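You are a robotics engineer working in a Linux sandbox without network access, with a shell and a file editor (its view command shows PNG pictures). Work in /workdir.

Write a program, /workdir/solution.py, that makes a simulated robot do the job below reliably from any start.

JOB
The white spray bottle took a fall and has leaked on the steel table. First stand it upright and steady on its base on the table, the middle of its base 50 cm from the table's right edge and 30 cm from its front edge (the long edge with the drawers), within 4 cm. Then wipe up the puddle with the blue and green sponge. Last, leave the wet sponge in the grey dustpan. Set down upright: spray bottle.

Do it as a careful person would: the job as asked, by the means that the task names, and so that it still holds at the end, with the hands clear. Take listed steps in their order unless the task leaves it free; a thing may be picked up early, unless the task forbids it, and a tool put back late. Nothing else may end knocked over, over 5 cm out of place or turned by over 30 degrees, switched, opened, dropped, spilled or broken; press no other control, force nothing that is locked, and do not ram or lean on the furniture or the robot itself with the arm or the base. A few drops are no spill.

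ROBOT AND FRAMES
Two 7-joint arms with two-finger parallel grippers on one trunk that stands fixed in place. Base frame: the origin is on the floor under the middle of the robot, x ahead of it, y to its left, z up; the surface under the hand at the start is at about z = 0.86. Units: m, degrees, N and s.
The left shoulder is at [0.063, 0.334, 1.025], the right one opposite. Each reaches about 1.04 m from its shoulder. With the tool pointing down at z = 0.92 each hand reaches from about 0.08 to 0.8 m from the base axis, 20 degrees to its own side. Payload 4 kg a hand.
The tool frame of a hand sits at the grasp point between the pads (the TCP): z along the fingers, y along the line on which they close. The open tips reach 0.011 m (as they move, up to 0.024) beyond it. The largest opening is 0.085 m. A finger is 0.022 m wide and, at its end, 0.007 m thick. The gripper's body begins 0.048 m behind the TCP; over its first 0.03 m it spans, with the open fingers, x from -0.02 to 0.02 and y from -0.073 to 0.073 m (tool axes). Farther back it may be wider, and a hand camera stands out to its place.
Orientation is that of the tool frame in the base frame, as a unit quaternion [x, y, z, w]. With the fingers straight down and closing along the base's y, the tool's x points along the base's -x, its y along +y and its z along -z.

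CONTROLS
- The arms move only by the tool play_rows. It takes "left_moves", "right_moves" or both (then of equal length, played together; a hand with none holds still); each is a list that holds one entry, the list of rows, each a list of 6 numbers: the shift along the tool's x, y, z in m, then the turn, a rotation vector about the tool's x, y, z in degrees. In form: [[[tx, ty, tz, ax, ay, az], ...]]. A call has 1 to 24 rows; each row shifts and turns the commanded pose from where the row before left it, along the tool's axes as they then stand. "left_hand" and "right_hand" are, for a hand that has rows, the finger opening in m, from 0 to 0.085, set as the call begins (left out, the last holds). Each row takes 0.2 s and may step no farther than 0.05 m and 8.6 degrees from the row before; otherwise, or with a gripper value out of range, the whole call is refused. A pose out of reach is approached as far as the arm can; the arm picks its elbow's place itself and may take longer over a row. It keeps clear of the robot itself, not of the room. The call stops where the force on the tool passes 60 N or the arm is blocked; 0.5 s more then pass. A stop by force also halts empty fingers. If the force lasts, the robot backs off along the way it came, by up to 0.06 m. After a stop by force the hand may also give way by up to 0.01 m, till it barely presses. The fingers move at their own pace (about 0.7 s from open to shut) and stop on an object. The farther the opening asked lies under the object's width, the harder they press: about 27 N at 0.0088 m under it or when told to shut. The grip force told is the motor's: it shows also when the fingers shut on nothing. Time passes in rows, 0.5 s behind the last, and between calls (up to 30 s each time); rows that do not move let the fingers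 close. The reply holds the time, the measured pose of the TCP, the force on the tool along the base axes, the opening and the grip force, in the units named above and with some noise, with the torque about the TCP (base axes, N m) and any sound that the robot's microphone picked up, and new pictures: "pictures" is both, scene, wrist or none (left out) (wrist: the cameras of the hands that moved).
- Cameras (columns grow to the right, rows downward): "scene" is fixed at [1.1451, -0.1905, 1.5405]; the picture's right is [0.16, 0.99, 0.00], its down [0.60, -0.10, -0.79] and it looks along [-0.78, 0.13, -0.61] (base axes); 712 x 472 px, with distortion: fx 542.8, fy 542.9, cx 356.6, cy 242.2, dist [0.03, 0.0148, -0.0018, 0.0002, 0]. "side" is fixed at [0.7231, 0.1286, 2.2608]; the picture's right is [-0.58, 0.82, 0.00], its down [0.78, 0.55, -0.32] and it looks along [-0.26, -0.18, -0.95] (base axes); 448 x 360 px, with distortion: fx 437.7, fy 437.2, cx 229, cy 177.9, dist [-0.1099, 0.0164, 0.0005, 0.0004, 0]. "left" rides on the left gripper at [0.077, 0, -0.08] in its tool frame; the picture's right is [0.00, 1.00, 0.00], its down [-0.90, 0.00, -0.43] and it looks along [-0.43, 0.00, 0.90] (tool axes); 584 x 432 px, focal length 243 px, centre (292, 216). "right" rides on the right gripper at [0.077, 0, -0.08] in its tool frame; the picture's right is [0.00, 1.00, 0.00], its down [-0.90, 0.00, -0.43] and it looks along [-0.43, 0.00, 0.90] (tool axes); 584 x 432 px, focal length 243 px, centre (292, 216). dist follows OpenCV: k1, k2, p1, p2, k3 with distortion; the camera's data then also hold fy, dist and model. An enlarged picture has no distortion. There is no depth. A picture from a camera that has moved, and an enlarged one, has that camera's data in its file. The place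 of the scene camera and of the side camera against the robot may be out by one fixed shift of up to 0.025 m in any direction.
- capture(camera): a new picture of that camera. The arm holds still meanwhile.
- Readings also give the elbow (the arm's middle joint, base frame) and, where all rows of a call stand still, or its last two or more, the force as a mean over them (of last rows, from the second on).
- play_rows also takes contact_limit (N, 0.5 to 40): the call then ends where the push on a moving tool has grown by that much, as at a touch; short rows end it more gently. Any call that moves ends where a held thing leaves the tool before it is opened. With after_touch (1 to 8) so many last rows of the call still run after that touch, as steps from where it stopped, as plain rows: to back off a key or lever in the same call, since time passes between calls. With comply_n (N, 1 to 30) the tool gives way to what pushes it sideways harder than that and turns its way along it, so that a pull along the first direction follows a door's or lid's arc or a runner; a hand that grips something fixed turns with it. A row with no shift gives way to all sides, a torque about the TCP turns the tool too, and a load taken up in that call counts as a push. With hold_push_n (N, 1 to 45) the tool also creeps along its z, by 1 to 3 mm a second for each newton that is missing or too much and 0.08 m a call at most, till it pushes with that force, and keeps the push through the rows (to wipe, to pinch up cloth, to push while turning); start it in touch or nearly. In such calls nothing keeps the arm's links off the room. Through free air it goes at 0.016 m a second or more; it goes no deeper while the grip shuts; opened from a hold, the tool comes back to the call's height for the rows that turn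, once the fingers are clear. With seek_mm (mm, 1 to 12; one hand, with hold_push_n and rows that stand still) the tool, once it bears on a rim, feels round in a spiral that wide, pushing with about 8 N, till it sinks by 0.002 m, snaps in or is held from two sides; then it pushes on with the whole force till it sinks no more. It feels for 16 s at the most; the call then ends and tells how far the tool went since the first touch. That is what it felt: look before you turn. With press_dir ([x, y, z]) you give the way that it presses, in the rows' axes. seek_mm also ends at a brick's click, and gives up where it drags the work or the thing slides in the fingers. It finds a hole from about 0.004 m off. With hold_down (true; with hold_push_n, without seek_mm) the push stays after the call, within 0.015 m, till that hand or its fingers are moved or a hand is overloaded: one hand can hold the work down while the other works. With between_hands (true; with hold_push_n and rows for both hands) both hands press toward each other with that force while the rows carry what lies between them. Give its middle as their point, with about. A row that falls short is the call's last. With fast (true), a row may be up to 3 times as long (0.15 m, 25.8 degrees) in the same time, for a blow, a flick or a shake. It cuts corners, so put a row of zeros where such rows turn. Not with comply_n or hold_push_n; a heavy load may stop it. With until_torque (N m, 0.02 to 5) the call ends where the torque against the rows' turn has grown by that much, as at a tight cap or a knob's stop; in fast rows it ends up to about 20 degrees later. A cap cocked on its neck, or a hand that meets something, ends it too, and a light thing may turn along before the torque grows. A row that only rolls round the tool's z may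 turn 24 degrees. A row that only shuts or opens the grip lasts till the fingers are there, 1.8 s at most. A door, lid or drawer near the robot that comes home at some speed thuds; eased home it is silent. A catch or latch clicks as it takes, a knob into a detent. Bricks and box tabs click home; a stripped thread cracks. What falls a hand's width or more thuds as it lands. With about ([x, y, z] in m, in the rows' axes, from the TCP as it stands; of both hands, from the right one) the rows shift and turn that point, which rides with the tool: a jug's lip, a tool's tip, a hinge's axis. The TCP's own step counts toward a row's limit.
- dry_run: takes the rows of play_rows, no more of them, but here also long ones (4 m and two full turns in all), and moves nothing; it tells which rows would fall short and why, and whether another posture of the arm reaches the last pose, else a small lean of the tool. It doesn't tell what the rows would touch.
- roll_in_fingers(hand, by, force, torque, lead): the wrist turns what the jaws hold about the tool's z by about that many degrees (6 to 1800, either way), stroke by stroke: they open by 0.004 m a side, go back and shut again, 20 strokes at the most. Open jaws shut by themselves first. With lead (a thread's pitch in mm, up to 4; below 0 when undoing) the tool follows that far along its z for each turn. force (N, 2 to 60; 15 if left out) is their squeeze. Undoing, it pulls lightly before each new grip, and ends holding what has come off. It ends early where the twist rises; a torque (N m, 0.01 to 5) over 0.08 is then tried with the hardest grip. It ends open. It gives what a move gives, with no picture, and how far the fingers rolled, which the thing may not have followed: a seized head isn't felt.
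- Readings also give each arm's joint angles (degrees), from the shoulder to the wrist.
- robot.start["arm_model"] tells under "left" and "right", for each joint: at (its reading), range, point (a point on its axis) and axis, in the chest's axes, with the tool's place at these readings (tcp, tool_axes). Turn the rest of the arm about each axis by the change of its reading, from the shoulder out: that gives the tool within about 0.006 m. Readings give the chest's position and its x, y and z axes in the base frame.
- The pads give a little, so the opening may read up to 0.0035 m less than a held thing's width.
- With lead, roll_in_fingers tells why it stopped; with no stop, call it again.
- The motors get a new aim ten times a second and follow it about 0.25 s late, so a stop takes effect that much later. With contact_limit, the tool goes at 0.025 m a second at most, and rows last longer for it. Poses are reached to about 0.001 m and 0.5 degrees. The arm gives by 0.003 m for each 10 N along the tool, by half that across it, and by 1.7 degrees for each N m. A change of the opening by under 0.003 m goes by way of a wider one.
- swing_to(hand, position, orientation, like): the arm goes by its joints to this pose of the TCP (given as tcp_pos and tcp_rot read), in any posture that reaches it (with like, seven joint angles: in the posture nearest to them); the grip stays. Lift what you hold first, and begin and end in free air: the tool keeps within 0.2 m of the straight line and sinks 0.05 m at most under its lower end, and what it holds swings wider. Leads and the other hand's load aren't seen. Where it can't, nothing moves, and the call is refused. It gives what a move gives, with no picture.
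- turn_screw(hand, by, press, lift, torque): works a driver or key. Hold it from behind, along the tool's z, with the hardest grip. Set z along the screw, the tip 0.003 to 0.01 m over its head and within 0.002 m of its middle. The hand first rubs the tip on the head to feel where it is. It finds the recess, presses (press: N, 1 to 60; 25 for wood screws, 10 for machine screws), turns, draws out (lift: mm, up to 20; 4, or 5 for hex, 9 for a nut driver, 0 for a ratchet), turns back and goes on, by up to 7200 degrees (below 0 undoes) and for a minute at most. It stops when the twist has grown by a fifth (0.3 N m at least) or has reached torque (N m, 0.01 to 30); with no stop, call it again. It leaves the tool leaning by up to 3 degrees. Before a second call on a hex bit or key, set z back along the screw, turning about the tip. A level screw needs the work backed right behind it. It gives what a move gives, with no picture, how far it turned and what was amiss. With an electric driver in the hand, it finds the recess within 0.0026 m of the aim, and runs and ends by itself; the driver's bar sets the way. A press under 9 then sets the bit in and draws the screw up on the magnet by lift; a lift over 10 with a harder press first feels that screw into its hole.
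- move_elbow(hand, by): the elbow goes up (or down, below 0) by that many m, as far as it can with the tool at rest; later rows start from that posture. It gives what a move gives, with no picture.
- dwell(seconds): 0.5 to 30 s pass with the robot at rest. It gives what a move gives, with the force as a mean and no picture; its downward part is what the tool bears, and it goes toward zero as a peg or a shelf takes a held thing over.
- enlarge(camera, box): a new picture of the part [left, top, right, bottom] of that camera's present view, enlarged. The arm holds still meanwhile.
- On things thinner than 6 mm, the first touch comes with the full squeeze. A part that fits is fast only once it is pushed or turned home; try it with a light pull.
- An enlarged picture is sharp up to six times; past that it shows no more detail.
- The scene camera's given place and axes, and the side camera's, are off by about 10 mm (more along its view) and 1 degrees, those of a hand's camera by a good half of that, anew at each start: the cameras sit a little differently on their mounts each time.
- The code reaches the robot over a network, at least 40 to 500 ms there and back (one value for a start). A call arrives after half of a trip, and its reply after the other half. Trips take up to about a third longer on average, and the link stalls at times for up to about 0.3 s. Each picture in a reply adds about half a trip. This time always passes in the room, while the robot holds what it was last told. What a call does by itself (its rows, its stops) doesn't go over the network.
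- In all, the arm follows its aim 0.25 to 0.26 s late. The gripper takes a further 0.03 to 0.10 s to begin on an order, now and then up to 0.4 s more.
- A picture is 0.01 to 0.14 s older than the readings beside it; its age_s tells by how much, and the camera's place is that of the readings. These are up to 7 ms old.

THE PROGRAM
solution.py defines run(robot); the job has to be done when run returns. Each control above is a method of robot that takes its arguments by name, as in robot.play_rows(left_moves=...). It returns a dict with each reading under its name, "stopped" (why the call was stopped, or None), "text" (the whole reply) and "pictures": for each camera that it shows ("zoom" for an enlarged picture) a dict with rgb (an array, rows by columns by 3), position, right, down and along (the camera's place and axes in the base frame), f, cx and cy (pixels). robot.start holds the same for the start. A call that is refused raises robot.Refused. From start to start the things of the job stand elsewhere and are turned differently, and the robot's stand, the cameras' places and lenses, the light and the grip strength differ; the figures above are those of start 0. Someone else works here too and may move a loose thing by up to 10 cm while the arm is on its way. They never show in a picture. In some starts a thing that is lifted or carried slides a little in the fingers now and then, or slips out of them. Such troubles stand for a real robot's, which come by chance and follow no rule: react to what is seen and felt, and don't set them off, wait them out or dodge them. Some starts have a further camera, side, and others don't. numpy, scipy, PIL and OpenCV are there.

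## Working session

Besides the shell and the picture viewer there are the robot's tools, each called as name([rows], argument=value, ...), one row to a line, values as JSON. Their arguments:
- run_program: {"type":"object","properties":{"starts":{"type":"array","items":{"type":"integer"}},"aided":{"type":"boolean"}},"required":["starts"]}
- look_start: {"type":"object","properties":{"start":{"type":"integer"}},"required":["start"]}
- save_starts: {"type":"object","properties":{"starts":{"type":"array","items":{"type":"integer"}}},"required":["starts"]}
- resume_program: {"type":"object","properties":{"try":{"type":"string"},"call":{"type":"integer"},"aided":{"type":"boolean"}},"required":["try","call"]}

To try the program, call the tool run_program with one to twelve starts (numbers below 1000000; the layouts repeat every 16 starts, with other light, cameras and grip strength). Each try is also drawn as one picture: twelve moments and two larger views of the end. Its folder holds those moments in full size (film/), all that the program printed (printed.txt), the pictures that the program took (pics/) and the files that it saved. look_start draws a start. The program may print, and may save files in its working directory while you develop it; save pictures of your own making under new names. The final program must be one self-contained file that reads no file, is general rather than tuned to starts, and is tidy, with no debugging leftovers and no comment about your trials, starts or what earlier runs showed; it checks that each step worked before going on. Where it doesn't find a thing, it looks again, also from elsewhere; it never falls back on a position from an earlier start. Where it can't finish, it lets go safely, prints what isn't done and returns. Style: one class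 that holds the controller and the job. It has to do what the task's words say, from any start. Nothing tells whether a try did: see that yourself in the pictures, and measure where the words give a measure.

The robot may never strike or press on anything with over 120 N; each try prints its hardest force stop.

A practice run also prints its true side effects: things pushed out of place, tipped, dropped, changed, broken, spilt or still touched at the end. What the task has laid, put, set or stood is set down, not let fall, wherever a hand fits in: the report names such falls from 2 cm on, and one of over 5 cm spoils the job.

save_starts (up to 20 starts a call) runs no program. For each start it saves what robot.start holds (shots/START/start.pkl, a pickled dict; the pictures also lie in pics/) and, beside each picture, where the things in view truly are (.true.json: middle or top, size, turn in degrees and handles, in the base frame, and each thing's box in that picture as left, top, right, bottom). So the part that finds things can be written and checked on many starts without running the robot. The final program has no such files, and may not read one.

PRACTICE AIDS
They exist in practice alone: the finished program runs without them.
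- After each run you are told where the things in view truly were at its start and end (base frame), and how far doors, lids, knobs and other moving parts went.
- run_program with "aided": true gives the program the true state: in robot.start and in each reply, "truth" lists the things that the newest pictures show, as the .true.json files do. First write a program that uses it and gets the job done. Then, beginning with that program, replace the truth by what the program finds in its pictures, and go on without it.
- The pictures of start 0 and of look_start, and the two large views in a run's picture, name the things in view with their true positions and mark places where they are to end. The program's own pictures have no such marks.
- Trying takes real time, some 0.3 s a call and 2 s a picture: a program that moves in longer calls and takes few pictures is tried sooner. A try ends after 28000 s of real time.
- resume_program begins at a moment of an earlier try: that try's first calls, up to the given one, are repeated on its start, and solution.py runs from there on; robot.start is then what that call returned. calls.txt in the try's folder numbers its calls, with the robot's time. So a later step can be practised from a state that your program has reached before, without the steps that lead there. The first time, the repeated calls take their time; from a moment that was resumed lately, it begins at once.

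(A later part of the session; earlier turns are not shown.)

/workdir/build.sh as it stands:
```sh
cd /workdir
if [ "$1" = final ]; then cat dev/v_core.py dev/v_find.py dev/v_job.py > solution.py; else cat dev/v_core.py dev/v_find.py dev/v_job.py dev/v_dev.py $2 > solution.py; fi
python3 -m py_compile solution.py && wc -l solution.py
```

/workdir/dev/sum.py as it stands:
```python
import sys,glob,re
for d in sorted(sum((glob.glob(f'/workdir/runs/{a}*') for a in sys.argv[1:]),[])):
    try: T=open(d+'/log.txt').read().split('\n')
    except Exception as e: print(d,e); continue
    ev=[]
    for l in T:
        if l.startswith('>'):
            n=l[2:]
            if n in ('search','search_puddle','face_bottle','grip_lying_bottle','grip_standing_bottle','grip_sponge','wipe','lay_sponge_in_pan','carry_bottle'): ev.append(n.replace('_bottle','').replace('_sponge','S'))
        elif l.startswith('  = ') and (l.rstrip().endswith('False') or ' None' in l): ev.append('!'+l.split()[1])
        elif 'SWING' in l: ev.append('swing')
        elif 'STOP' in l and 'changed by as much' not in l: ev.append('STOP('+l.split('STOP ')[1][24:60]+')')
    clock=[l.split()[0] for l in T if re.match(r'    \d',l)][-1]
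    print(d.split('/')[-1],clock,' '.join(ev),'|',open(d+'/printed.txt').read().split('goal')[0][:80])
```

```bash
cd /workdir; cat dev/v_job.py | tail -n +421; cat dev/v_dev.py
```

```text
        yaw = min((self.wrist_yaw(hand, self.bottle["place"], self.bottle["yaw"] + turn)
                   for turn in (-90, 90)), key=abs)

        def grip():
            return pose_at(self.bottle["place"], TABLE_Z + HEAD_HEIGHT, yaw, HEAD_PITCH)

        return (self.travel(hand, backed_off(grip(), 0.095)) and self.bottle_has_stayed(hand, 0.012)
                and self.close_on_bottle(hand, grip(), 0.06))

    def carry_bottle(self, hand):
        """Carries the bottle low over the table, leg by leg, to its spot and stands it there."""
        is_clear = False
        for _ in range(int(level_distance(self.pose(hand), self.goal) / 0.08) + 5):
            if not (is_clear or self.hang_bottle(hand)):
                break
            pose = self.pose(hand)
            way = pose_at(self.goal, pose[2], 15 * SIDE[hand], HEAD_PITCH) - pose
            if np.hypot(*way[:2]) < 0.003:
                break
            leg = way / np.ceil(np.hypot(*way[:2]) / 0.08)
            is_clear = self.feel_toward(hand, pose + leg, 3) and self.bears_bottle(hand)
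        if self.bears_bottle(hand):
            self.set_down(hand, 5)
        self.bottle = standing_at(self.pose(hand), self.pose(hand)[3] + 90)

    # ------------------------------------------------------------ the sponge

    def holds_sponge(self):
        return self.held["right"] == "sponge" and self.readings["right_gripper_force"] > 2.5

    def sponge_section(self):
        """The sponge's width and height as it lay when it was last seen."""
        return SPONGE_SIZE[[2, 1]] if self.sponge["rest"] == "on edge" else SPONGE_SIZE[1:]

    def take_sponge(self):
        """Ends with the sponge in the right hand, taking it up again if it has slipped out."""
        for _ in range(ATTEMPTS):
            if self.holds_sponge():
                return
            if self.held["right"]:
                self.let_go("right")
            self.sponge = (find_sponge([self.look_past_bottle("right")], self.on_table)
                           or self.search("right", find_sponge, "sponge", self.sponge))
            self.grip_sponge()
        if not self.holds_sponge():
            raise RuntimeError("the sponge won't stay in the fingers")

    def grip_sponge(self):
        """Takes the sponge across its narrow side, the camera away from the bottle."""
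        place = self.sponge["place"]

        def awkwardness(yaw):
            room = level_distance(place - 0.09 * heading(yaw), self.bottle["place"])
            return abs(yaw - self.bearing("right", place) + 100) + 1000 * (room < 0.12)

        yaw = min((self.wrist_yaw("right", place, self.sponge["yaw"] + flip) for flip in (0, 180)),
                  key=awkwardness)
        width, height = self.sponge_section()
        for go, z in ((self.travel, TRAVEL_Z), (self.move, TABLE_Z + height + 0.045)):
            if not go("right", pose_at(place, z, yaw), gap=SPONGE_GAP):
                return
            found = find_sponge([self.look_past_bottle("right")], self.on_table)
            if found is None:
                return
            self.sponge, turned = found, wrap(found["yaw"] - yaw, -90, 180)
            if level_distance(found["place"], place) > 0.012 or abs(turned) > 8:
                return
            place, yaw = found["place"], yaw + turned
        if self.feel_toward("right", pose_at(place, TABLE_Z + height - 0.004, yaw), 4):
            self.set_gap("right", 0.6 * width)
            self.held["right"] = "sponge"
        self.rise("right", 0.03)

    # ------------------------------------------------------------ the puddle

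    def search_puddle(self):
        for x, y in itertools.product((0.38, 0.58), (-0.15, 0.05, -0.33, 0.25)):
            hand, views = "right" if y < 0 else "left", []
            for turn in (20, 110):
                self.go_to_see(hand, np.array([x, y, TABLE_Z]), turn)
                views.append(self.look_past_bottle(hand))
            self.park(hand)
            puddle = find_puddle(views, (x, y), 0.3, self.on_table)
            if puddle is not None:
                return puddle
        raise RuntimeError("the puddle is nowhere to be seen")

    def wipe_puddle(self):
        """Wipes till the table is seen to be dry."""
        if self.puddle is None:
            self.puddle = self.search_puddle()
        wet = self.puddle
        for _ in range(ATTEMPTS):
            self.take_sponge()
            if self.wipe(wet):
                wet = self.wet_points()
                if len(wet) < 25:
                    return
        raise RuntimeError("the table stays wet")

    def wipe(self, wet):
        """Draws the sponge to and fro over the wet points, twice; True if it got through."""
        yaw = self.corner["yaw"]
        local = wet @ turn_z(yaw)
        low, high = local.min(0), local.max(0)
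        inset = min(0.02, (high[0] - low[0]) / 2)
        lanes = np.linspace(low[0] + inset, high[0] - inset,
                            int(np.ceil((high[0] - low[0] - 2 * inset) / 0.03)) + 1)
        ends, path = [low[1] - 0.025, high[1] + 0.025], []
        for lane in (*lanes, *lanes[::-1]):
            path += [turn_z(yaw) @ (lane, end, 0) for end in ends]
            ends.reverse()

        def draw_to(point):
            aim = pose_at(point, self.pose("right")[2], yaw)
            return self.move("right", aim, speed=0.05, hold_push_n=WIPE_PUSH) and self.holds_sponge()

        over = pose_at(path[0], TABLE_Z + self.sponge_section()[1] + 0.035, yaw)
        done = (self.travel("right", over) and self.holds_sponge() and self.set_down("right", 3)
                and self.holds_sponge() and all(map(draw_to, path[1:])))
        self.rise("right", 0.03)
        return done

    def wet_points(self):
        """The points of the table, where the puddle was, that still show its colour.

        Two views have to agree, since the steel mirrors other things.
        """
        middle = self.puddle.mean(0)
        grid = level_grid(middle, 0.13, 0.002, TABLE_Z)
        stains = []
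        for ahead, aside in ((0.06, -0.01), (0.04, -0.11)):
            self.travel("right", pose_at(middle + (ahead, aside, 0), TABLE_Z + 0.15, 0))
            stain, seen = stain_map(self.look_past_bottle("right"), grid)
            stains.append(np.where(seen, ndimage.gaussian_filter(stain, 1.5), np.inf))
        stain = np.min(stains, 0)
        near = np.linalg.norm(grid - middle, axis=2) < np.ptp(self.puddle, axis=0).max() / 2 + 0.05
        return grid[near & np.isfinite(stain) & (stain > 0.05)]

    # ------------------------------------------------------------ the dustpan

    def stow_sponge(self):
        for _ in range(ATTEMPTS):
            self.take_sponge()
            self.pan = self.search("right", find_pan, "dustpan", self.pan)
            if self.lay_sponge_in_pan() and self.sponge_is_in_pan():
                self.park("right")
                return
        raise RuntimeError("the sponge won't stay in the dustpan")

    def lay_sponge_in_pan(self):
        """Lays the sponge down in the pan; False if it is lost or meets the pan's wall."""
        place = self.pan["place"]
        over = pose_at(place, TABLE_Z + 0.115, self.bearing("right", place) - 20)
        if not (self.holds_sponge() and self.travel("right", self.within_reach("right", over))
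                and self.holds_sponge() and self.set_down("right", 3) and self.holds_sponge()
                and self.pose("right")[2] < TABLE_Z + self.sponge_section()[1] + 0.02):
            return False
        self.let_go("right")
        return True

    def sponge_is_in_pan(self):
        self.pan = self.search("right", find_pan, "dustpan", self.pan)
        found = find_sponge([self.look_past_bottle("right")], self.on_table)
        if found is None:
            return False
        self.sponge, (deep, across) = found, seen_from(self.pan, found["place"])
        return PAN_BACK + 0.03 < deep < PAN_LIP - 0.035 and abs(across) < PAN_HALF_WIDTH - 0.035

    # ------------------------------------------------------------ the whole job

    def withdraw(self, hand):
        """Puts down what the hand still holds, the sponge where it lay, and moves clear."""
        if self.held[hand] == "sponge" and self.holds_sponge():
            self.travel(hand, pose_at(self.sponge["place"], TRAVEL_Z, self.pose(hand)[3]))
            self.set_down(hand, 3)
        elif self.bears_bottle(hand):
            self.set_down(hand, 5)
        if self.held[hand]:
            self.let_go(hand)
        self.park(hand)

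    def run(self):
        steps = [("find the table's edges", self.survey),
                 ("stand the spray bottle on its spot", self.stand_bottle),
                 ("wipe up the puddle", self.wipe_puddle),
                 ("leave the sponge in the dustpan", self.stow_sponge),
                 ("see that the bottle still stands on its spot", self.stand_bottle)]
        for index, (_, step) in enumerate(steps):
            try:
                step()
            except (RuntimeError, self.robot.Refused) as trouble:
                print(f"Stopped: {trouble}. Not done:", "; ".join(name for name, _ in steps[index:]))
                for hand in SIDE:
                    with contextlib.suppress(RuntimeError, self.robot.Refused):
                        self.withdraw(hand)
                return


def run(robot):
    Job(robot).run()


import pickle, time, traceback, functools
np.set_printoptions(precision=3, suppress=True, linewidth=200)
LOG = open("log.txt", "w")
def say(*a):
    print(*a, file=LOG, flush=True)
def short(v):
    if isinstance(v, dict) and "place" in v:
        m = v.get("match"); v = {"score": 0, **v}
        return f"<{v.get('rest','')} {v['place'][:2]} {v['yaw']:.1f} sc {v['score']:.2f} {({k: round(float(x),2) for k,x in m.items()} if m else v.get('marks',''))}>"
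    if isinstance(v, np.ndarray) and v.size > 8:
        return f"pts{len(v)} {v.mean(0)} {np.ptp(v,axis=0)}"
    return str(v)[:150]
class Spy:
    def __init__(s, robot):
        s.r, s.start, s.Refused, s.shots, s.truth, s.job = robot, robot.start, robot.Refused, [], {}, None
    def note(s, r):
        for th in r.get("truth") or []:
            s.truth.setdefault(th["name"], {}).update(th)
    def play_rows(s, **k):
        r = s.r.play_rows(**k); h = "left" if "left_moves" in k else "right"
        p = Rotation.from_quat(r[h+"_tcp_rot"]).as_matrix()
        extra = [l for l in r["text"].split("\n") if not l.startswith(("left","right","chest","clock","stopped"))]
        say(f"    {r['clock']:.1f} {h[0]} n{len(k[h+'_moves'][0])} {np.array(r[h+'_tcp_pos'])} y{np.degrees(np.arctan2(-p[0,1],p[1,1])):.0f} p{np.degrees(np.arctan2(p[2,0],-p[2,2])):.0f} F{r[h+'_wrist_force']} T{r[h+'_wrist_torque']} g{r[h+'_finger_gap']:.3f}/{r[h+'_gripper_force']} j{[int(x) for x in r[h+'_joint angles']]}",
            ("STOP " + r["stopped"][:130]) if r["stopped"] else "", " | ".join(extra)[:200])
        return r
    def swing_to(s, **k):
        r = s.r.swing_to(**k); h = k["hand"]
        say(f"    {r['clock']:.1f} SWING {h} {r[h+'_tcp_pos']} j{[int(x) for x in r[h+'_joint angles']]}", r["stopped"], r["text"].split("\n")[0][:200]); return r
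    def dwell(s, **k):
        r = s.r.dwell(**k); say("    dwell", r["left_wrist_force"], r["left_wrist_torque"], r["right_wrist_force"], r["right_wrist_torque"]); return r
    def capture(s, camera):
        r = s.r.capture(camera=camera); s.note(r)
        p = dict(r["pictures"][camera]); p["rgb"] = cv2.imencode(".png", p["rgb"])[1]
        j = s.job
        s.shots.append(dict(camera=camera, picture=p, readings={k: v for k, v in j.readings.items() if k.startswith(("left","right","clock"))}, shift=dict(j.shift), held=dict(j.held), bottle=j.bottle, truth=r.get("truth"), stack=[f.name for f in traceback.extract_stack()[-6:-1]]))
        t = {th["name"]: th for th in r.get("truth") or []}
        say(f"    shot {len(s.shots)-1} {camera}", *[f"{n}:{t[n].get('top', t[n].get('centre'))} y{t[n].get('yaw')} t{t[n].get('tilt')}" for n in ("spray bottle", "sponge", "dustpan") if n in t])
        return r
def traced(f):
    @functools.wraps(f)
    def g(*a, **k):
        method = a and isinstance(a[0], Job)
        if method: say(">", f.__name__)
        t = time.process_time(); r = f(*a, **k)
        if not method or r is not None: say("  =", f.__name__, short(r), "" if method else f"{time.process_time()-t:.2f}s")
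        return r
    return g
for _n in ("find_bottle", "find_sponge", "find_pan", "find_corner", "find_puddle", "camera_shift"):
    globals()[_n] = traced(globals()[_n])
for _n, _f in list(vars(Job).items()):
    if callable(_f) and _n not in "within_reach bearing fly is_wound_up __init__ frame pose gap play move is_at set_gap touch_down wrist_yaw travel look look_past_bottle on_table holds_bottle rows_through feel_toward sponge_section rise head_grip bears_bottle holds_sponge carry_yaw facing_pose sponge_grip in_pan go_to_see run clear_of bottle_box".split():
        setattr(Job, _n, traced(_f))
_move = Job.move
def _logged_move(self, hand, *poses, **k):
    ok = _move(self, hand, *poses, **k)
    if not ok and "contact_limit" not in k: say("  = SHORT", hand, poses[-1], self.pose(hand), "False")
    return ok
Job.move = _logged_move
def run(robot):
    spy = Spy(robot); job = spy.job = Job(spy)
    try:
        job.run()
        print("goal", job.goal, "bottle", short(job.bottle)[:50])
    finally:
        pickle.dump(spy.shots, open("shots.pkl", "wb"))
```

```bash
cd /workdir; sh build.sh
```

```text
1251 solution.py
```

run_program(starts=[100,101,102,103,104,105,106,107,108,109,110,111])

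```text
start 100: the program ran to its end; ended at 193 s after 99 calls; force stops 0; side effects: none; picture: runs/016_start100/film.png
truly, at the start (base frame, m): spray bottle middle [0.42, 0.238, 0.888], turned -75.0 degrees; buffer table top [0.65, 0.31, 0.86], turned -90.0 degrees; sponge middle [0.368, -0.241, 0.876]; dustpan top [0.68, -0.264, 0.865], turned -90.0 degrees; spray bottle trigger middle [0.323, 0.251, 0.888], turned to -0.0 degrees (shut 0.0, open 20.0); tape measure middle [0.631, 0.266, 0.893], turned 1.0 degrees
truly, at the end (base frame, m): spray bottle middle [0.551, 0.105, 0.995], turned 15.0 degrees; buffer table top [0.65, 0.31, 0.86], turned -90.0 degrees; sponge middle [0.683, -0.27, 0.88]; dustpan top [0.68, -0.264, 0.865], turned -90.0 degrees; spray bottle trigger middle [0.516, 0.095, 1.085], turned to -0.0 degrees (shut 0.0, open 20.0); tape measure middle [0.631, 0.266, 0.893], turned 1.0 degrees
truly, parts that move: spray bottle trigger turns from 0 (shut) to 20 (open) degrees: -0 at the start, -0 to -0 on the way, -0 at the end; supply drawer slides from 0 (shut) to 360 (open) mm: 0 at the start, 0 to 0 on the way, 0 at the end; kitchen scale tare button slides from 0 (shut) to 2 (open) mm: -0 at the start, -0 to -0 on the way, -0 at the end
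goal [0.557 0.103 0.86 ] bottle <standing [0.554 0.106] 104.4 sc 1637.85 {1: -0.0,

start 101: the program ran to its end; ended at 212 s after 97 calls; force stops 0; side effects: none; picture: runs/016_start101/film.png
truly, at the start (base frame, m): spray bottle middle [0.42, 0.156, 0.888], turned -75.0 degrees; sponge middle [0.442, -0.273, 0.876]; dustpan top [0.68, -0.346, 0.865], turned -90.0 degrees; spray bottle trigger middle [0.323, 0.169, 0.888], turned to -0.0 degrees (shut 0.0, open 20.0); tape measure middle [0.631, 0.184, 0.893], turned 1.0 degrees
truly, at the end (base frame, m): spray bottle middle [0.559, 0.002, 0.995], turned 15.0 degrees; sponge middle [0.678, -0.345, 0.88]; dustpan top [0.68, -0.346, 0.865], turned -90.0 degrees; spray bottle trigger middle [0.524, -0.007, 1.085], turned to -0.0 degrees (shut 0.0, open 20.0); tape measure middle [0.631, 0.184, 0.893], turned 1.0 degrees
truly, parts that move: spray bottle trigger turns from 0 (shut) to 20 (open) degrees: -0 at the start, -0 to -0 on the way, -0 at the end; supply drawer slides from 0 (shut) to 360 (open) mm: 0 at the start, 0 to 0 on the way, 0 at the end; kitchen scale tare button slides from 0 (shut) to 2 (open) mm: -0 at the start, -0 to -0 on the way, -0 at the end
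goal [0.561 0.004 0.86 ] bottle <standing [ 0.563 -0.002] 105.6 sc 1526.11 {1: -0.

start 102: the program ran to its end; ended at 316 s after 166 calls; force stops 0; side effects: none; picture: runs/016_start102/film.png
truly, at the start (base frame, m): spray bottle middle [0.39, 0.221, 0.888], turned -75.0 degrees; buffer table top [0.65, 0.21, 0.86], turned -90.0 degrees; sponge middle [0.431, -0.297, 0.876]; dustpan top [0.65, -0.28, 0.865], turned -90.0 degrees; spray bottle trigger middle [0.294, 0.233, 0.888], turned to -0.0 degrees (shut 0.0, open 20.0); dustpan middle [0.65, -0.242, 0.892], turned -90.0 degrees; tape measure middle [0.601, 0.25, 0.893], turned 1.0 degrees; supply drawer middle [0.425, -0.14, 0.743], slid to 0.0 (shut 0.0, open 0.36)
truly, at the end (base frame, m): spray bottle middle [0.56, 0.0, 0.995], turned 15.0 degrees; buffer table top [0.65, 0.21, 0.86], turned -90.0 degrees; sponge middle [0.65, -0.281, 0.88]; dustpan top [0.65, -0.28, 0.865], turned -90.0 degrees; spray bottle trigger middle [0.525, -0.009, 1.085], turned to -0.0 degrees (shut 0.0, open 20.0); tape measure middle [0.601, 0.25, 0.893], turned 1.0 degrees; dustpan middle [0.65, -0.242, 0.892], turned -90.0 degrees
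truly, parts that move: spray bottle trigger turns from 0 (shut) to 20 (open) degrees: -0 at the start, -0 to -0 on the way, -0 at the end; supply drawer slides from 0 (shut) to 360 (open) mm: 0 at the start, 0 to 0 on the way, 0 at the end; tool drawer slides from 0 (shut) to 360 (open) mm: 0 at the start, 0 to 0 on the way, 0 at the end; kitchen scale tare button slides from 0 (shut) to 2 (open) mm: -0 at the start, -0 to -0 on the way, -0 at the end
goal [ 0.559 -0.001  0.86 ] bottle <standing [ 0.564 -0.007] 106.6 sc 1390.66 {1: -0.

start 103: the program ran to its end; ended at 211 s after 100 calls; force stops 0; side effects: none; picture: runs/016_start103/film.png
truly, at the start (base frame, m): spray bottle middle [0.42, 0.209, 0.888], turned -75.0 degrees; buffer table top [0.65, 0.26, 0.86], turned -90.0 degrees; sponge middle [0.474, -0.313, 0.876]; dustpan top [0.68, -0.293, 0.865], turned -90.0 degrees; spray bottle trigger middle [0.323, 0.222, 0.888], turned to -0.0 degrees (shut 0.0, open 20.0); tape measure middle [0.631, 0.237, 0.893], turned 1.0 degrees
truly, at the end (base frame, m): spray bottle middle [0.564, 0.047, 0.995], turned 15.0 degrees; buffer table top [0.65, 0.26, 0.86], turned -90.0 degrees; sponge middle [0.683, -0.295, 0.88]; dustpan top [0.68, -0.293, 0.865], turned -90.0 degrees; spray bottle trigger middle [0.529, 0.037, 1.085], turned to -0.0 degrees (shut 0.0, open 20.0); tape measure middle [0.631, 0.237, 0.893], turned 1.0 degrees
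truly, parts that move: spray bottle trigger turns from 0 (shut) to 20 (open) degrees: -0 at the start, -0 to -0 on the way, -0 at the end; supply drawer slides from 0 (shut) to 360 (open) mm: 0 at the start, 0 to 0 on the way, 0 at the end; kitchen scale tare button slides from 0 (shut) to 2 (open) mm: -0 at the start, -0 to -0 on the way, -0 at the end
goal [0.564 0.048 0.86 ] bottle <standing [0.567 0.044] 105.0 sc 1613.71 {1: -0.0,

start 104: the program ran to its end; ended at 239 s after 115 calls; force stops 0; side effects: none; picture: runs/016_start104/film.png
truly, at the start (base frame, m): spray bottle middle [0.42, 0.211, 0.888], turned -75.0 degrees; sponge middle [0.369, -0.244, 0.876]; dustpan top [0.64, -0.335, 0.865], turned -94.0 degrees; spray bottle trigger middle [0.323, 0.224, 0.888], turned to -0.0 degrees (shut 0.0, open 20.0); tape measure middle [0.631, 0.239, 0.893], turned 1.0 degrees
truly, at the end (base frame, m): spray bottle middle [0.556, 0.054, 0.995], turned 18.0 degrees; buffer table top [0.65, 0.26, 0.86], turned -90.0 degrees; sponge middle [0.638, -0.338, 0.88]; dustpan top [0.64, -0.335, 0.865], turned -94.0 degrees; spray bottle trigger middle [0.521, 0.043, 1.085], turned to -0.0 degrees (shut 0.0, open 20.0); tape measure middle [0.631, 0.239, 0.893], turned 1.0 degrees; dustpan middle [0.643, -0.297, 0.892], turned -94.0 degrees
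truly, parts that move: spray bottle trigger turns from 0 (shut) to 20 (open) degrees: -0 at the start, -0 to -0 on the way, -0 at the end; supply drawer slides from 0 (shut) to 360 (open) mm: 0 at the start, 0 to 0 on the way, 0 at the end; kitchen scale tare button slides from 0 (shut) to 2 (open) mm: -0 at the start, -0 to -0 on the way, -0 at the end
goal [0.556 0.052 0.86 ] bottle <standing [0.558 0.053] 106.6 sc 1804.53 {1: -0.01

start 105: the program ran to its end; ended at 224 s after 115 calls; force stops 0; side effects: none; picture: runs/016_start105/film.png
truly, at the start (base frame, m): spray bottle middle [0.39, 0.347, 0.887], turned -93.0 degrees; buffer table top [0.7, 0.31, 0.86], turned -90.0 degrees; sponge middle [0.39, -0.189, 0.876]; dustpan top [0.669, -0.18, 0.865], turned -90.0 degrees; spray bottle trigger middle [0.302, 0.388, 0.885], turned to -0.0 degrees (shut 0.0, open 20.0); tape measure middle [0.62, 0.35, 0.893], turned 1.0 degrees; dustpan middle [0.669, -0.142, 0.892], turned -90.0 degrees
truly, at the end (base frame, m): spray bottle middle [0.604, 0.104, 0.995], turned 18.0 degrees; buffer table top [0.7, 0.31, 0.86], turned -90.0 degrees; sponge middle [0.664, -0.185, 0.88]; dustpan top [0.669, -0.18, 0.865], turned -90.0 degrees; spray bottle trigger middle [0.569, 0.093, 1.085], turned to -0.0 degrees (shut 0.0, open 20.0); tape measure middle [0.62, 0.35, 0.893], turned 1.0 degrees
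truly, parts that move: spray bottle trigger turns from 0 (shut) to 20 (open) degrees: -0 at the start, -0 to -0 on the way, -0 at the end; supply drawer slides from 0 (shut) to 360 (open) mm: 0 at the start, 0 to 0 on the way, 0 at the end; tool drawer slides from 0 (shut) to 360 (open) mm: 0 at the start, 0 to 0 on the way, 0 at the end; kitchen scale tare button slides from 0 (shut) to 2 (open) mm: -0 at the start, -0 to -0 on the way, -0 at the end
goal [0.606 0.102 0.86 ] bottle <standing [0.609 0.104] 107.2 sc 1730.92 {1: -0.01

start 106: the program ran to its end; ended at 217 s after 100 calls; force stops 0; side effects: none; picture: runs/016_start106/film.png
truly, at the start (base frame, m): spray bottle middle [0.47, 0.186, 0.888], turned -75.0 degrees; buffer table top [0.7, 0.21, 0.86], turned -90.0 degrees; sponge middle [0.448, -0.405, 0.876]; dustpan top [0.672, -0.252, 0.865], turned 96.0 degrees; spray bottle trigger middle [0.373, 0.199, 0.888], turned to -0.0 degrees (shut 0.0, open 20.0); dustpan middle [0.676, -0.29, 0.892], turned 96.0 degrees; tape measure middle [0.681, 0.214, 0.893], turned 1.0 degrees; supply drawer middle [0.475, -0.14, 0.743], slid to 0.0 (shut 0.0, open 0.36)
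truly, at the end (base frame, m): spray bottle middle [0.609, -0.002, 0.995], turned 15.0 degrees; buffer table top [0.7, 0.21, 0.86], turned -90.0 degrees; sponge middle [0.671, -0.249, 0.88]; dustpan top [0.672, -0.252, 0.865], turned 96.0 degrees; spray bottle trigger middle [0.573, -0.011, 1.085], turned to -0.0 degrees (shut 0.0, open 20.0)
truly, parts that move: spray bottle trigger turns from 0 (shut) to 20 (open) degrees: -0 at the start, -0 to -0 on the way, -0 at the end; supply drawer slides from 0 (shut) to 360 (open) mm: 0 at the start, 0 to 0 on the way, 0 at the end; tool drawer slides from 0 (shut) to 360 (open) mm: 0 at the start, 0 to 0 on the way, 0 at the end; kitchen scale tare button slides from 0 (shut) to 2 (open) mm: -0 at the start, -0 to -0 on the way, -0 at the end
goal [0.611 0.001 0.86 ] bottle <standing [ 0.614 -0.003] 105.6 sc 1778.08 {1: -0.

start 107: the program ran to its end; ended at 212 s after 98 calls; force stops 0; side effects: none; picture: runs/016_start107/film.png
truly, at the start (base frame, m): spray bottle middle [0.451, 0.222, 0.888], turned -75.0 degrees; buffer table top [0.65, 0.21, 0.86], turned -90.0 degrees; sponge middle [0.363, -0.413, 0.876]; dustpan top [0.711, -0.28, 0.865], turned -90.0 degrees; spray bottle trigger middle [0.354, 0.235, 0.888], turned to -0.0 degrees (shut 0.0, open 20.0); tape measure middle [0.662, 0.25, 0.893], turned 1.0 degrees; dustpan middle [0.711, -0.242, 0.892], turned -90.0 degrees; supply drawer middle [0.425, -0.14, 0.743], slid to 0.0 (shut 0.0, open 0.36)
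truly, at the end (base frame, m): spray bottle middle [0.556, 0.003, 0.995], turned 17.0 degrees; buffer table top [0.65, 0.21, 0.86], turned -90.0 degrees; sponge middle [0.713, -0.282, 0.88]; dustpan top [0.711, -0.28, 0.865], turned -90.0 degrees; spray bottle trigger middle [0.521, -0.007, 1.085], turned to -0.0 degrees (shut 0.0, open 20.0); tape measure middle [0.662, 0.25, 0.893], turned 1.0 degrees
truly, parts that move: spray bottle trigger turns from 0 (shut) to 20 (open) degrees: -0 at the start, -0 to -0 on the way, -0 at the end; supply drawer slides from 0 (shut) to 360 (open) mm: 0 at the start, 0 to 0 on the way, 0 at the end; tool drawer slides from 0 (shut) to 360 (open) mm: 0 at the start, 0 to 0 on the way, 0 at the end; kitchen scale tare button slides from 0 (shut) to 2 (open) mm: -0 at the start, -0 to -0 on the way, -0 at the end
goal [0.561 0.003 0.86 ] bottle <standing [0.56  0.007] 105.4 sc 1596.00 {1: -0.0,

start 108: the program ran to its end; ended at 219 s after 94 calls; force stops 0; side effects: none; picture: runs/016_start108/film.png
truly, at the start (base frame, m): spray bottle middle [0.406, 0.272, 0.888], turned -75.0 degrees; buffer table top [0.6, 0.26, 0.86], turned -90.0 degrees; sponge middle [0.392, -0.254, 0.876]; dustpan top [0.628, -0.316, 0.865], turned -103.0 degrees; spray bottle trigger middle [0.309, 0.285, 0.888], turned to -0.0 degrees (shut 0.0, open 20.0); tape measure middle [0.617, 0.3, 0.893], turned 1.0 degrees; supply drawer middle [0.375, -0.09, 0.743], slid to 0.0 (shut 0.0, open 0.36); dustpan middle [0.637, -0.279, 0.892], turned -103.0 degrees
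truly, at the end (base frame, m): spray bottle middle [0.504, 0.055, 0.995], turned 17.0 degrees; buffer table top [0.6, 0.26, 0.86], turned -90.0 degrees; sponge middle [0.628, -0.319, 0.88]; dustpan top [0.628, -0.316, 0.865], turned -103.0 degrees; spray bottle trigger middle [0.469, 0.044, 1.085], turned to -0.0 degrees (shut 0.0, open 20.0); tape measure middle [0.617, 0.3, 0.893], turned 1.0 degrees; dustpan middle [0.637, -0.279, 0.892], turned -103.0 degrees
truly, parts that move: spray bottle trigger turns from 0 (shut) to 20 (open) degrees: -0 at the start, -0 to -0 on the way, -0 at the end; supply drawer slides from 0 (shut) to 360 (open) mm: 0 at the start, 0 to 0 on the way, 0 at the end; feed pusher slides from 0 (shut) to 1280 (open) mm: 0 at the start, 0 to 0 on the way, 0 at the end; kitchen scale tare button slides from 0 (shut) to 2 (open) mm: -0 at the start, -0 to -0 on the way, -0 at the end
goal [0.507 0.053 0.86 ] bottle <standing [0.504 0.057] 106.9 sc 1364.46 {1: -0.01

start 109: the program ran to its end; ended at 191 s after 97 calls; force stops 0; side effects: none; picture: runs/016_start109/film.png
truly, at the start (base frame, m): spray bottle middle [0.47, 0.143, 0.888], turned -75.0 degrees; buffer table top [0.7, 0.21, 0.86], turned -90.0 degrees; sponge middle [0.457, -0.257, 0.876]; dustpan top [0.73, -0.359, 0.865], turned -90.0 degrees; spray bottle trigger middle [0.373, 0.156, 0.888], turned to -0.0 degrees (shut 0.0, open 20.0); tape measure middle [0.681, 0.171, 0.893], turned 1.0 degrees
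truly, at the end (base frame, m): spray bottle middle [0.615, 0.0, 0.995], turned 16.0 degrees; buffer table top [0.7, 0.21, 0.86], turned -90.0 degrees; sponge middle [0.737, -0.358, 0.88]; dustpan top [0.73, -0.359, 0.865], turned -90.0 degrees; spray bottle trigger middle [0.58, -0.01, 1.085], turned to -0.0 degrees (shut 0.0, open 20.0)
truly, parts that move: spray bottle trigger turns from 0 (shut) to 20 (open) degrees: -0 at the start, -0 to -0 on the way, -0 at the end; supply drawer slides from 0 (shut) to 360 (open) mm: 0 at the start, 0 to 0 on the way, 0 at the end; kitchen scale tare button slides from 0 (shut) to 2 (open) mm: -0 at the start, -0 to -0 on the way, -0 at the end
goal [0.615 0.004 0.86 ] bottle <standing [0.62  0.003] 105.9 sc 1413.41 {1: -0.01

start 110: the program ran to its end; ended at 234 s after 115 calls; force stops 0; side effects: none; picture: runs/016_start110/film.png
truly, at the start (base frame, m): spray bottle middle [0.47, 0.178, 0.888], turned -75.0 degrees; buffer table top [0.7, 0.26, 0.86], turned -90.0 degrees; sponge middle [0.49, -0.361, 0.876]; dustpan top [0.73, -0.324, 0.865], turned -90.0 degrees; spray bottle trigger middle [0.373, 0.191, 0.888], turned to -0.0 degrees (shut 0.0, open 20.0)
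truly, at the end (base frame, m): spray bottle middle [0.607, 0.048, 0.995], turned 15.0 degrees; buffer table top [0.7, 0.26, 0.86], turned -90.0 degrees; sponge middle [0.489, -0.359, 0.876]; dustpan top [0.73, -0.324, 0.865], turned -90.0 degrees; spray bottle trigger middle [0.571, 0.038, 1.085], turned to -0.0 degrees (shut 0.0, open 20.0)
truly, parts that move: spray bottle trigger turns from 0 (shut) to 20 (open) degrees: -0 at the start, -0 to -0 on the way, -0 at the end; supply drawer slides from 0 (shut) to 360 (open) mm: 0 at the start, 0 to 0 on the way, 0 at the end; kitchen scale tare button slides from 0 (shut) to 2 (open) mm: -0 at the start, -0 to -0 on the way, -0 at the end
Stopped: the dustpan is nowhere to be seen. Not done: leave the sponge in the dustpan; see that the bottle still stands on its spot
goal [0.609 0.049 0.86 ] bottle <standing [0.608 0.049] 103.8 sc 1504.69 {1: -0.01

start 111: the program ran to its end; ended at 235 s after 100 calls; force stops 0; side effects: none; picture: runs/016_start111/film.png
truly, at the start (base frame, m): spray bottle middle [0.37, 0.177, 0.888], turned -75.0 degrees; buffer table top [0.6, 0.26, 0.86], turned -90.0 degrees; sponge middle [0.402, -0.198, 0.876]; dustpan top [0.63, -0.325, 0.865], turned -90.0 degrees; spray bottle trigger middle [0.273, 0.19, 0.888], turned to -0.0 degrees (shut 0.0, open 20.0); dustpan middle [0.63, -0.287, 0.892], turned -90.0 degrees; tape measure middle [0.581, 0.205, 0.893], turned 1.0 degrees
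truly, at the end (base frame, m): spray bottle middle [0.51, 0.05, 0.995], turned 16.0 degrees; buffer table top [0.6, 0.26, 0.86], turned -90.0 degrees; sponge middle [0.634, -0.324, 0.88]; dustpan top [0.63, -0.325, 0.865], turned -90.0 degrees; spray bottle trigger middle [0.475, 0.04, 1.085], turned to -0.0 degrees (shut 0.0, open 20.0); tape measure middle [0.581, 0.205, 0.893], turned 1.0 degrees; dustpan middle [0.63, -0.287, 0.892], turned -90.0 degrees
truly, parts that move: spray bottle trigger turns from 0 (shut) to 20 (open) degrees: -0 at the start, -0 to -0 on the way, -0 at the end; supply drawer slides from 0 (shut) to 360 (open) mm: 0 at the start, 0 to 0 on the way, 0 at the end; kitchen scale tare button slides from 0 (shut) to 2 (open) mm: -0 at the start, -0 to -0 on the way, -0 at the end
goal [0.511 0.052 0.86 ] bottle <standing [0.513 0.048] 105.0 sc 2123.29 {1: -0.0,
```

```bash
cd /workdir; python3 dev/sum.py 016 | cut -c1-260 | head -70; grep -n -E "find_pan|shot|> search|SHORT" runs/016_start110/log.txt | cut -c1-200 | tail -50
```

```text
016_start100 193.1 grip_lying face grip_standing carry face gripS wipe search layS_in_pan search face | 
016_start101 211.8 !find_pan grip_lying face grip_standing carry face gripS wipe search layS_in_pan search face | 
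016_start102 316.0 swing grip_lying STOP(hand): the held thing left the tool;) !SHORT grip_lying STOP(hand): the held thing left the tool;) !SHORT grip_lying STOP(hand): the held thing left the tool;) !SHORT grip_lying face grip_standing carry face gripS wipe 
016_start103 210.6 swing grip_lying face grip_standing carry face gripS wipe search layS_in_pan search face | 
016_start104 238.6 !find_pan grip_lying STOP(hand): the held thing left the tool;) !SHORT grip_lying face grip_standing carry face gripS wipe search layS_in_pan search !find_pan !find_pan !find_pan !find_pan face | 
016_start105 224.4 grip_lying face grip_standing swing carry face gripS wipe search layS_in_pan search !sponge_is_in_pan gripS search layS_in_pan search face | 
016_start106 217.2 swing grip_lying face grip_standing carry face gripS wipe search layS_in_pan search face | 
016_start107 212.1 swing grip_lying face grip_standing carry face gripS wipe search layS_in_pan search face | 
016_start108 218.8 grip_lying face grip_standing carry face gripS wipe search layS_in_pan search face | 
016_start109 190.5 swing !find_pan grip_lying face grip_standing carry face gripS wipe search layS_in_pan search face | 
016_start110 233.6 swing !find_pan grip_lying face grip_standing carry face gripS wipe search !find_pan !find_pan !find_pan !find_pan !find_pan !find_pan !find_pan !find_pan !find_pan !find_pan !find_pan !find_pan !find_pan | Stopped: the dustpan is nowhere to
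016_start111 235.1 swing !find_pan grip_lying face grip_standing carry face gripS wipe search !find_pan !find_pan !find_pan layS_in_pan search face | 
4:    shot 0 left
6:    shot 1 left
8:    shot 2 left
16:    shot 3 right
18:    shot 4 right
20:    shot 5 right
23:    shot 6 right
26:    shot 7 right
29:  = find_pan None 0.75s
30:    shot 8 left
37:    shot 9 left
42:    shot 10 left
46:    shot 11 left
67:    shot 12 left
74:    shot 13 left
79:    shot 14 left
83:    shot 15 left
104:    shot 16 left
111:    shot 17 right
115:    shot 18 right
118:    shot 19 right
143:    shot 20 right
145:    shot 21 right
149:> search
150:    shot 22 scene
151:  = find_pan None 0.31s
153:    shot 23 right
154:  = find_pan None 0.28s
156:    shot 24 right
157:  = find_pan None 0.27s
159:    shot 25 right
160:  = find_pan None 0.33s
162:    shot 26 right
163:  = find_pan None 0.30s
165:    shot 27 right
166:  = find_pan None 0.32s
168:    shot 28 right
169:  = find_pan None 0.30s
171:    shot 29 right
172:  = find_pan None 0.28s
174:    shot 30 right
175:  = find_pan None 0.20s
177:    shot 31 right
178:  = find_pan None 0.34s
180:    shot 32 right
181:  = find_pan None 0.17s
183:    shot 33 right
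184:  = find_pan None 0.22s
186:    shot 34 right
187:  = find_pan None 0.27s
```

View /workdir/runs/016_start110/film.png

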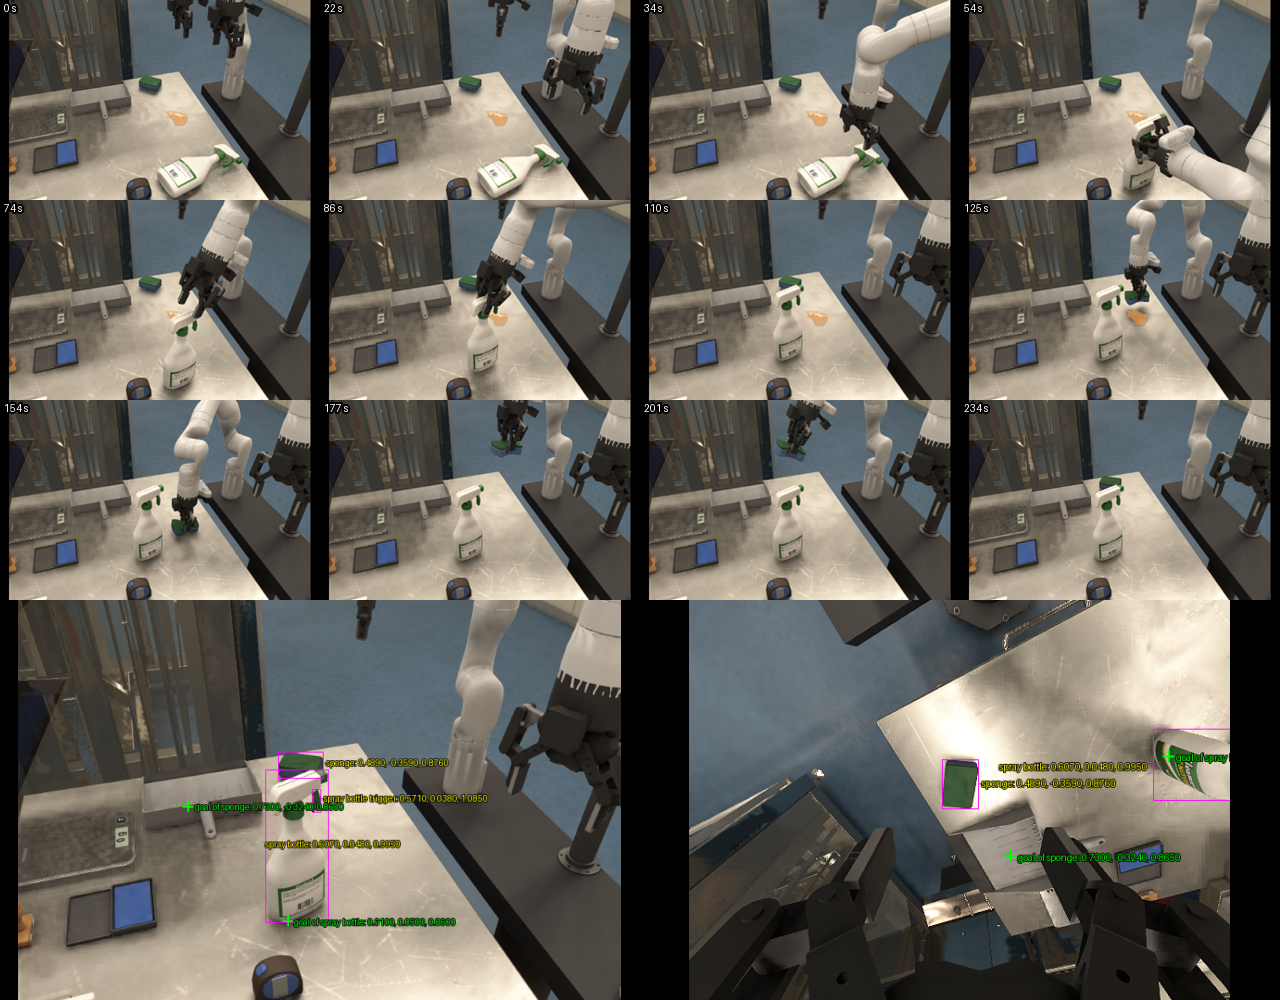

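```bash
cd /workdir; cat dev/rs.py; cat dev/t_runs.py; python3 dev/rs.py 016_start110 3 6,7,22,23,24,25,27,29,30 0.85
```

```text
"""load shots of a run"""
import pickle, sys, glob, numpy as np, cv2
sys.path.insert(0,'/workdir/dev')
from scipy.spatial.transform import Rotation
def lib():
    ns={}
    src=''.join(open('/workdir/dev/'+f).read() for f in ('v_core.py','v_find.py','v_job.py'))
    exec(compile(src,'lib','exec'),ns); return ns
L=lib()
def shots(run):
    d=sorted(glob.glob(f'/workdir/runs/{run}*'))[0]
    S=pickle.load(open(d+'/shots.pkl','rb'))
    for s in S: s['picture']['rgb']=cv2.imdecode(s['picture']['rgb'],1)
    return S
class FakeRobot:
    def __init__(s,shot): s.shot=shot
    def capture(s,camera): return {'pictures':{camera:s.shot['picture']}}
def view(s,past=True):
    J=L['Job'].__new__(L['Job']); J.robot=FakeRobot(s); J.readings=s['readings']; J.shift=s['shift']; J.held=s['held']; J.bottle=s['bottle']
    return (J.look_past_bottle if past and s['bottle'] else J.look)(s['camera'])
def masked(s,past=True):
    v=view(s,past); im=s['picture']['rgb'].astype(float); im[v['clear']<0.5]=im[v['clear']<0.5]*0.6+np.array([80,0,0]); return im.clip(0,255).astype(np.uint8)
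if __name__=='__main__':
    from mont import mont
    S=shots(sys.argv[1]); idx=[int(a) for a in sys.argv[3].split(',')]
    mont([masked(S[i],len(sys.argv)<6) for i in idx],int(sys.argv[2]),'viz/rs.png',float(sys.argv[4]) if len(sys.argv)>4 else 1,[str(i) for i in idx])
"""all finders on all shots of runs: list false positives"""
import sys; sys.path.insert(0,'/workdir/dev')
from rs import *
import collections,re
cnt=collections.Counter()
for d in sorted(sum((glob.glob(f'/workdir/runs/{a}*') for a in sys.argv[2:]),[])):
    r=d.split('/')[-1]
    try: S=pickle.load(open(d+'/shots.pkl','rb'))
    except Exception: continue
    m=re.search(r'find_corner < \[([^\]]*)\] (\S+)',open(d+'/log.txt').read())
    J=L['Job'].__new__(L['Job']); J.corner={'place':np.array([*map(float,m[1].split()),0.86]),'yaw':float(m[2])}
    J.shoulder={'left':np.array([0.063,0.334,1.025]),'right':np.array([0.063,-0.334,1.025])}
    truth={}
    for i,s in enumerate(S):
        s['picture']['rgb']=cv2.imdecode(s['picture']['rgb'],1)
        now={}
        for t in s['truth'] or []:
            now.setdefault(t['name'],{}).update(t); truth.setdefault(t['name'],{}).update(t)
        tol=0.09 if s['camera']=='scene' else 0.025
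        if 'b' in sys.argv[1] and 'spray bottle' in truth:
            f=L['find_bottle']([view(s,False)],J.on_table); t=truth['spray bottle']
            if f is None: cnt['b none']+=1
            else:
                c=f['place'][:2]+(0 if f['rest']=='standing' else 0.054*L['heading'](f['yaw'])[:2])
                ok=np.linalg.norm(c-t['centre'][:2])<tol and (f['rest']=='standing')==(t['centre'][2]>0.96)
                cnt['b ok' if ok else 'b BAD']+=1
                if not ok: print(r,i,s['camera'],s['held'],'B',f['rest'],f['place'][:2].round(3),round(f['score']),{k:round(float(x),2) for k,x in f['match'].items()},int(f['seen'][2]),t['centre'],'spray bottle' in now)
        if 's' in sys.argv[1] and 'sponge' in truth and not s['held']['right']:
            f=L['find_sponge']([view(s,True)],J.on_table); t=truth['sponge']
            if f is None: cnt['s none']+=1
            else:
                ok=np.linalg.norm(f['place'][:2]-t['centre'][:2])<tol and f['rest']=='flat'
                cnt['s ok' if ok else 's BAD']+=1
                if not ok: print(r,i,s['camera'],'S',f['rest'],f['place'][:2].round(3),round(f['score']),{k:round(float(x),2) for k,x in f['match'].items()},{k:int(x) for k,x in f['seen'].items()},t['centre'],s['bottle'] and s['bottle']['rest'])
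        if 'p' in sys.argv[1] and 'top' in truth.get('dustpan',{}):
            f=L['find_pan']([view(s,True)],J.on_table); t=truth['dustpan']
            if f is None: cnt['p none']+=1
            else:
                ok=np.linalg.norm(f['place'][:2]-t['top'][:2])<tol
                cnt['p ok' if ok else 'p BAD']+=1
                if not ok: print(r,i,s['camera'],'P',f['place'][:2].round(3),round(f['yaw']),round(f['score'],2),f['marks'].round(2),t['top'])
print(cnt)
```

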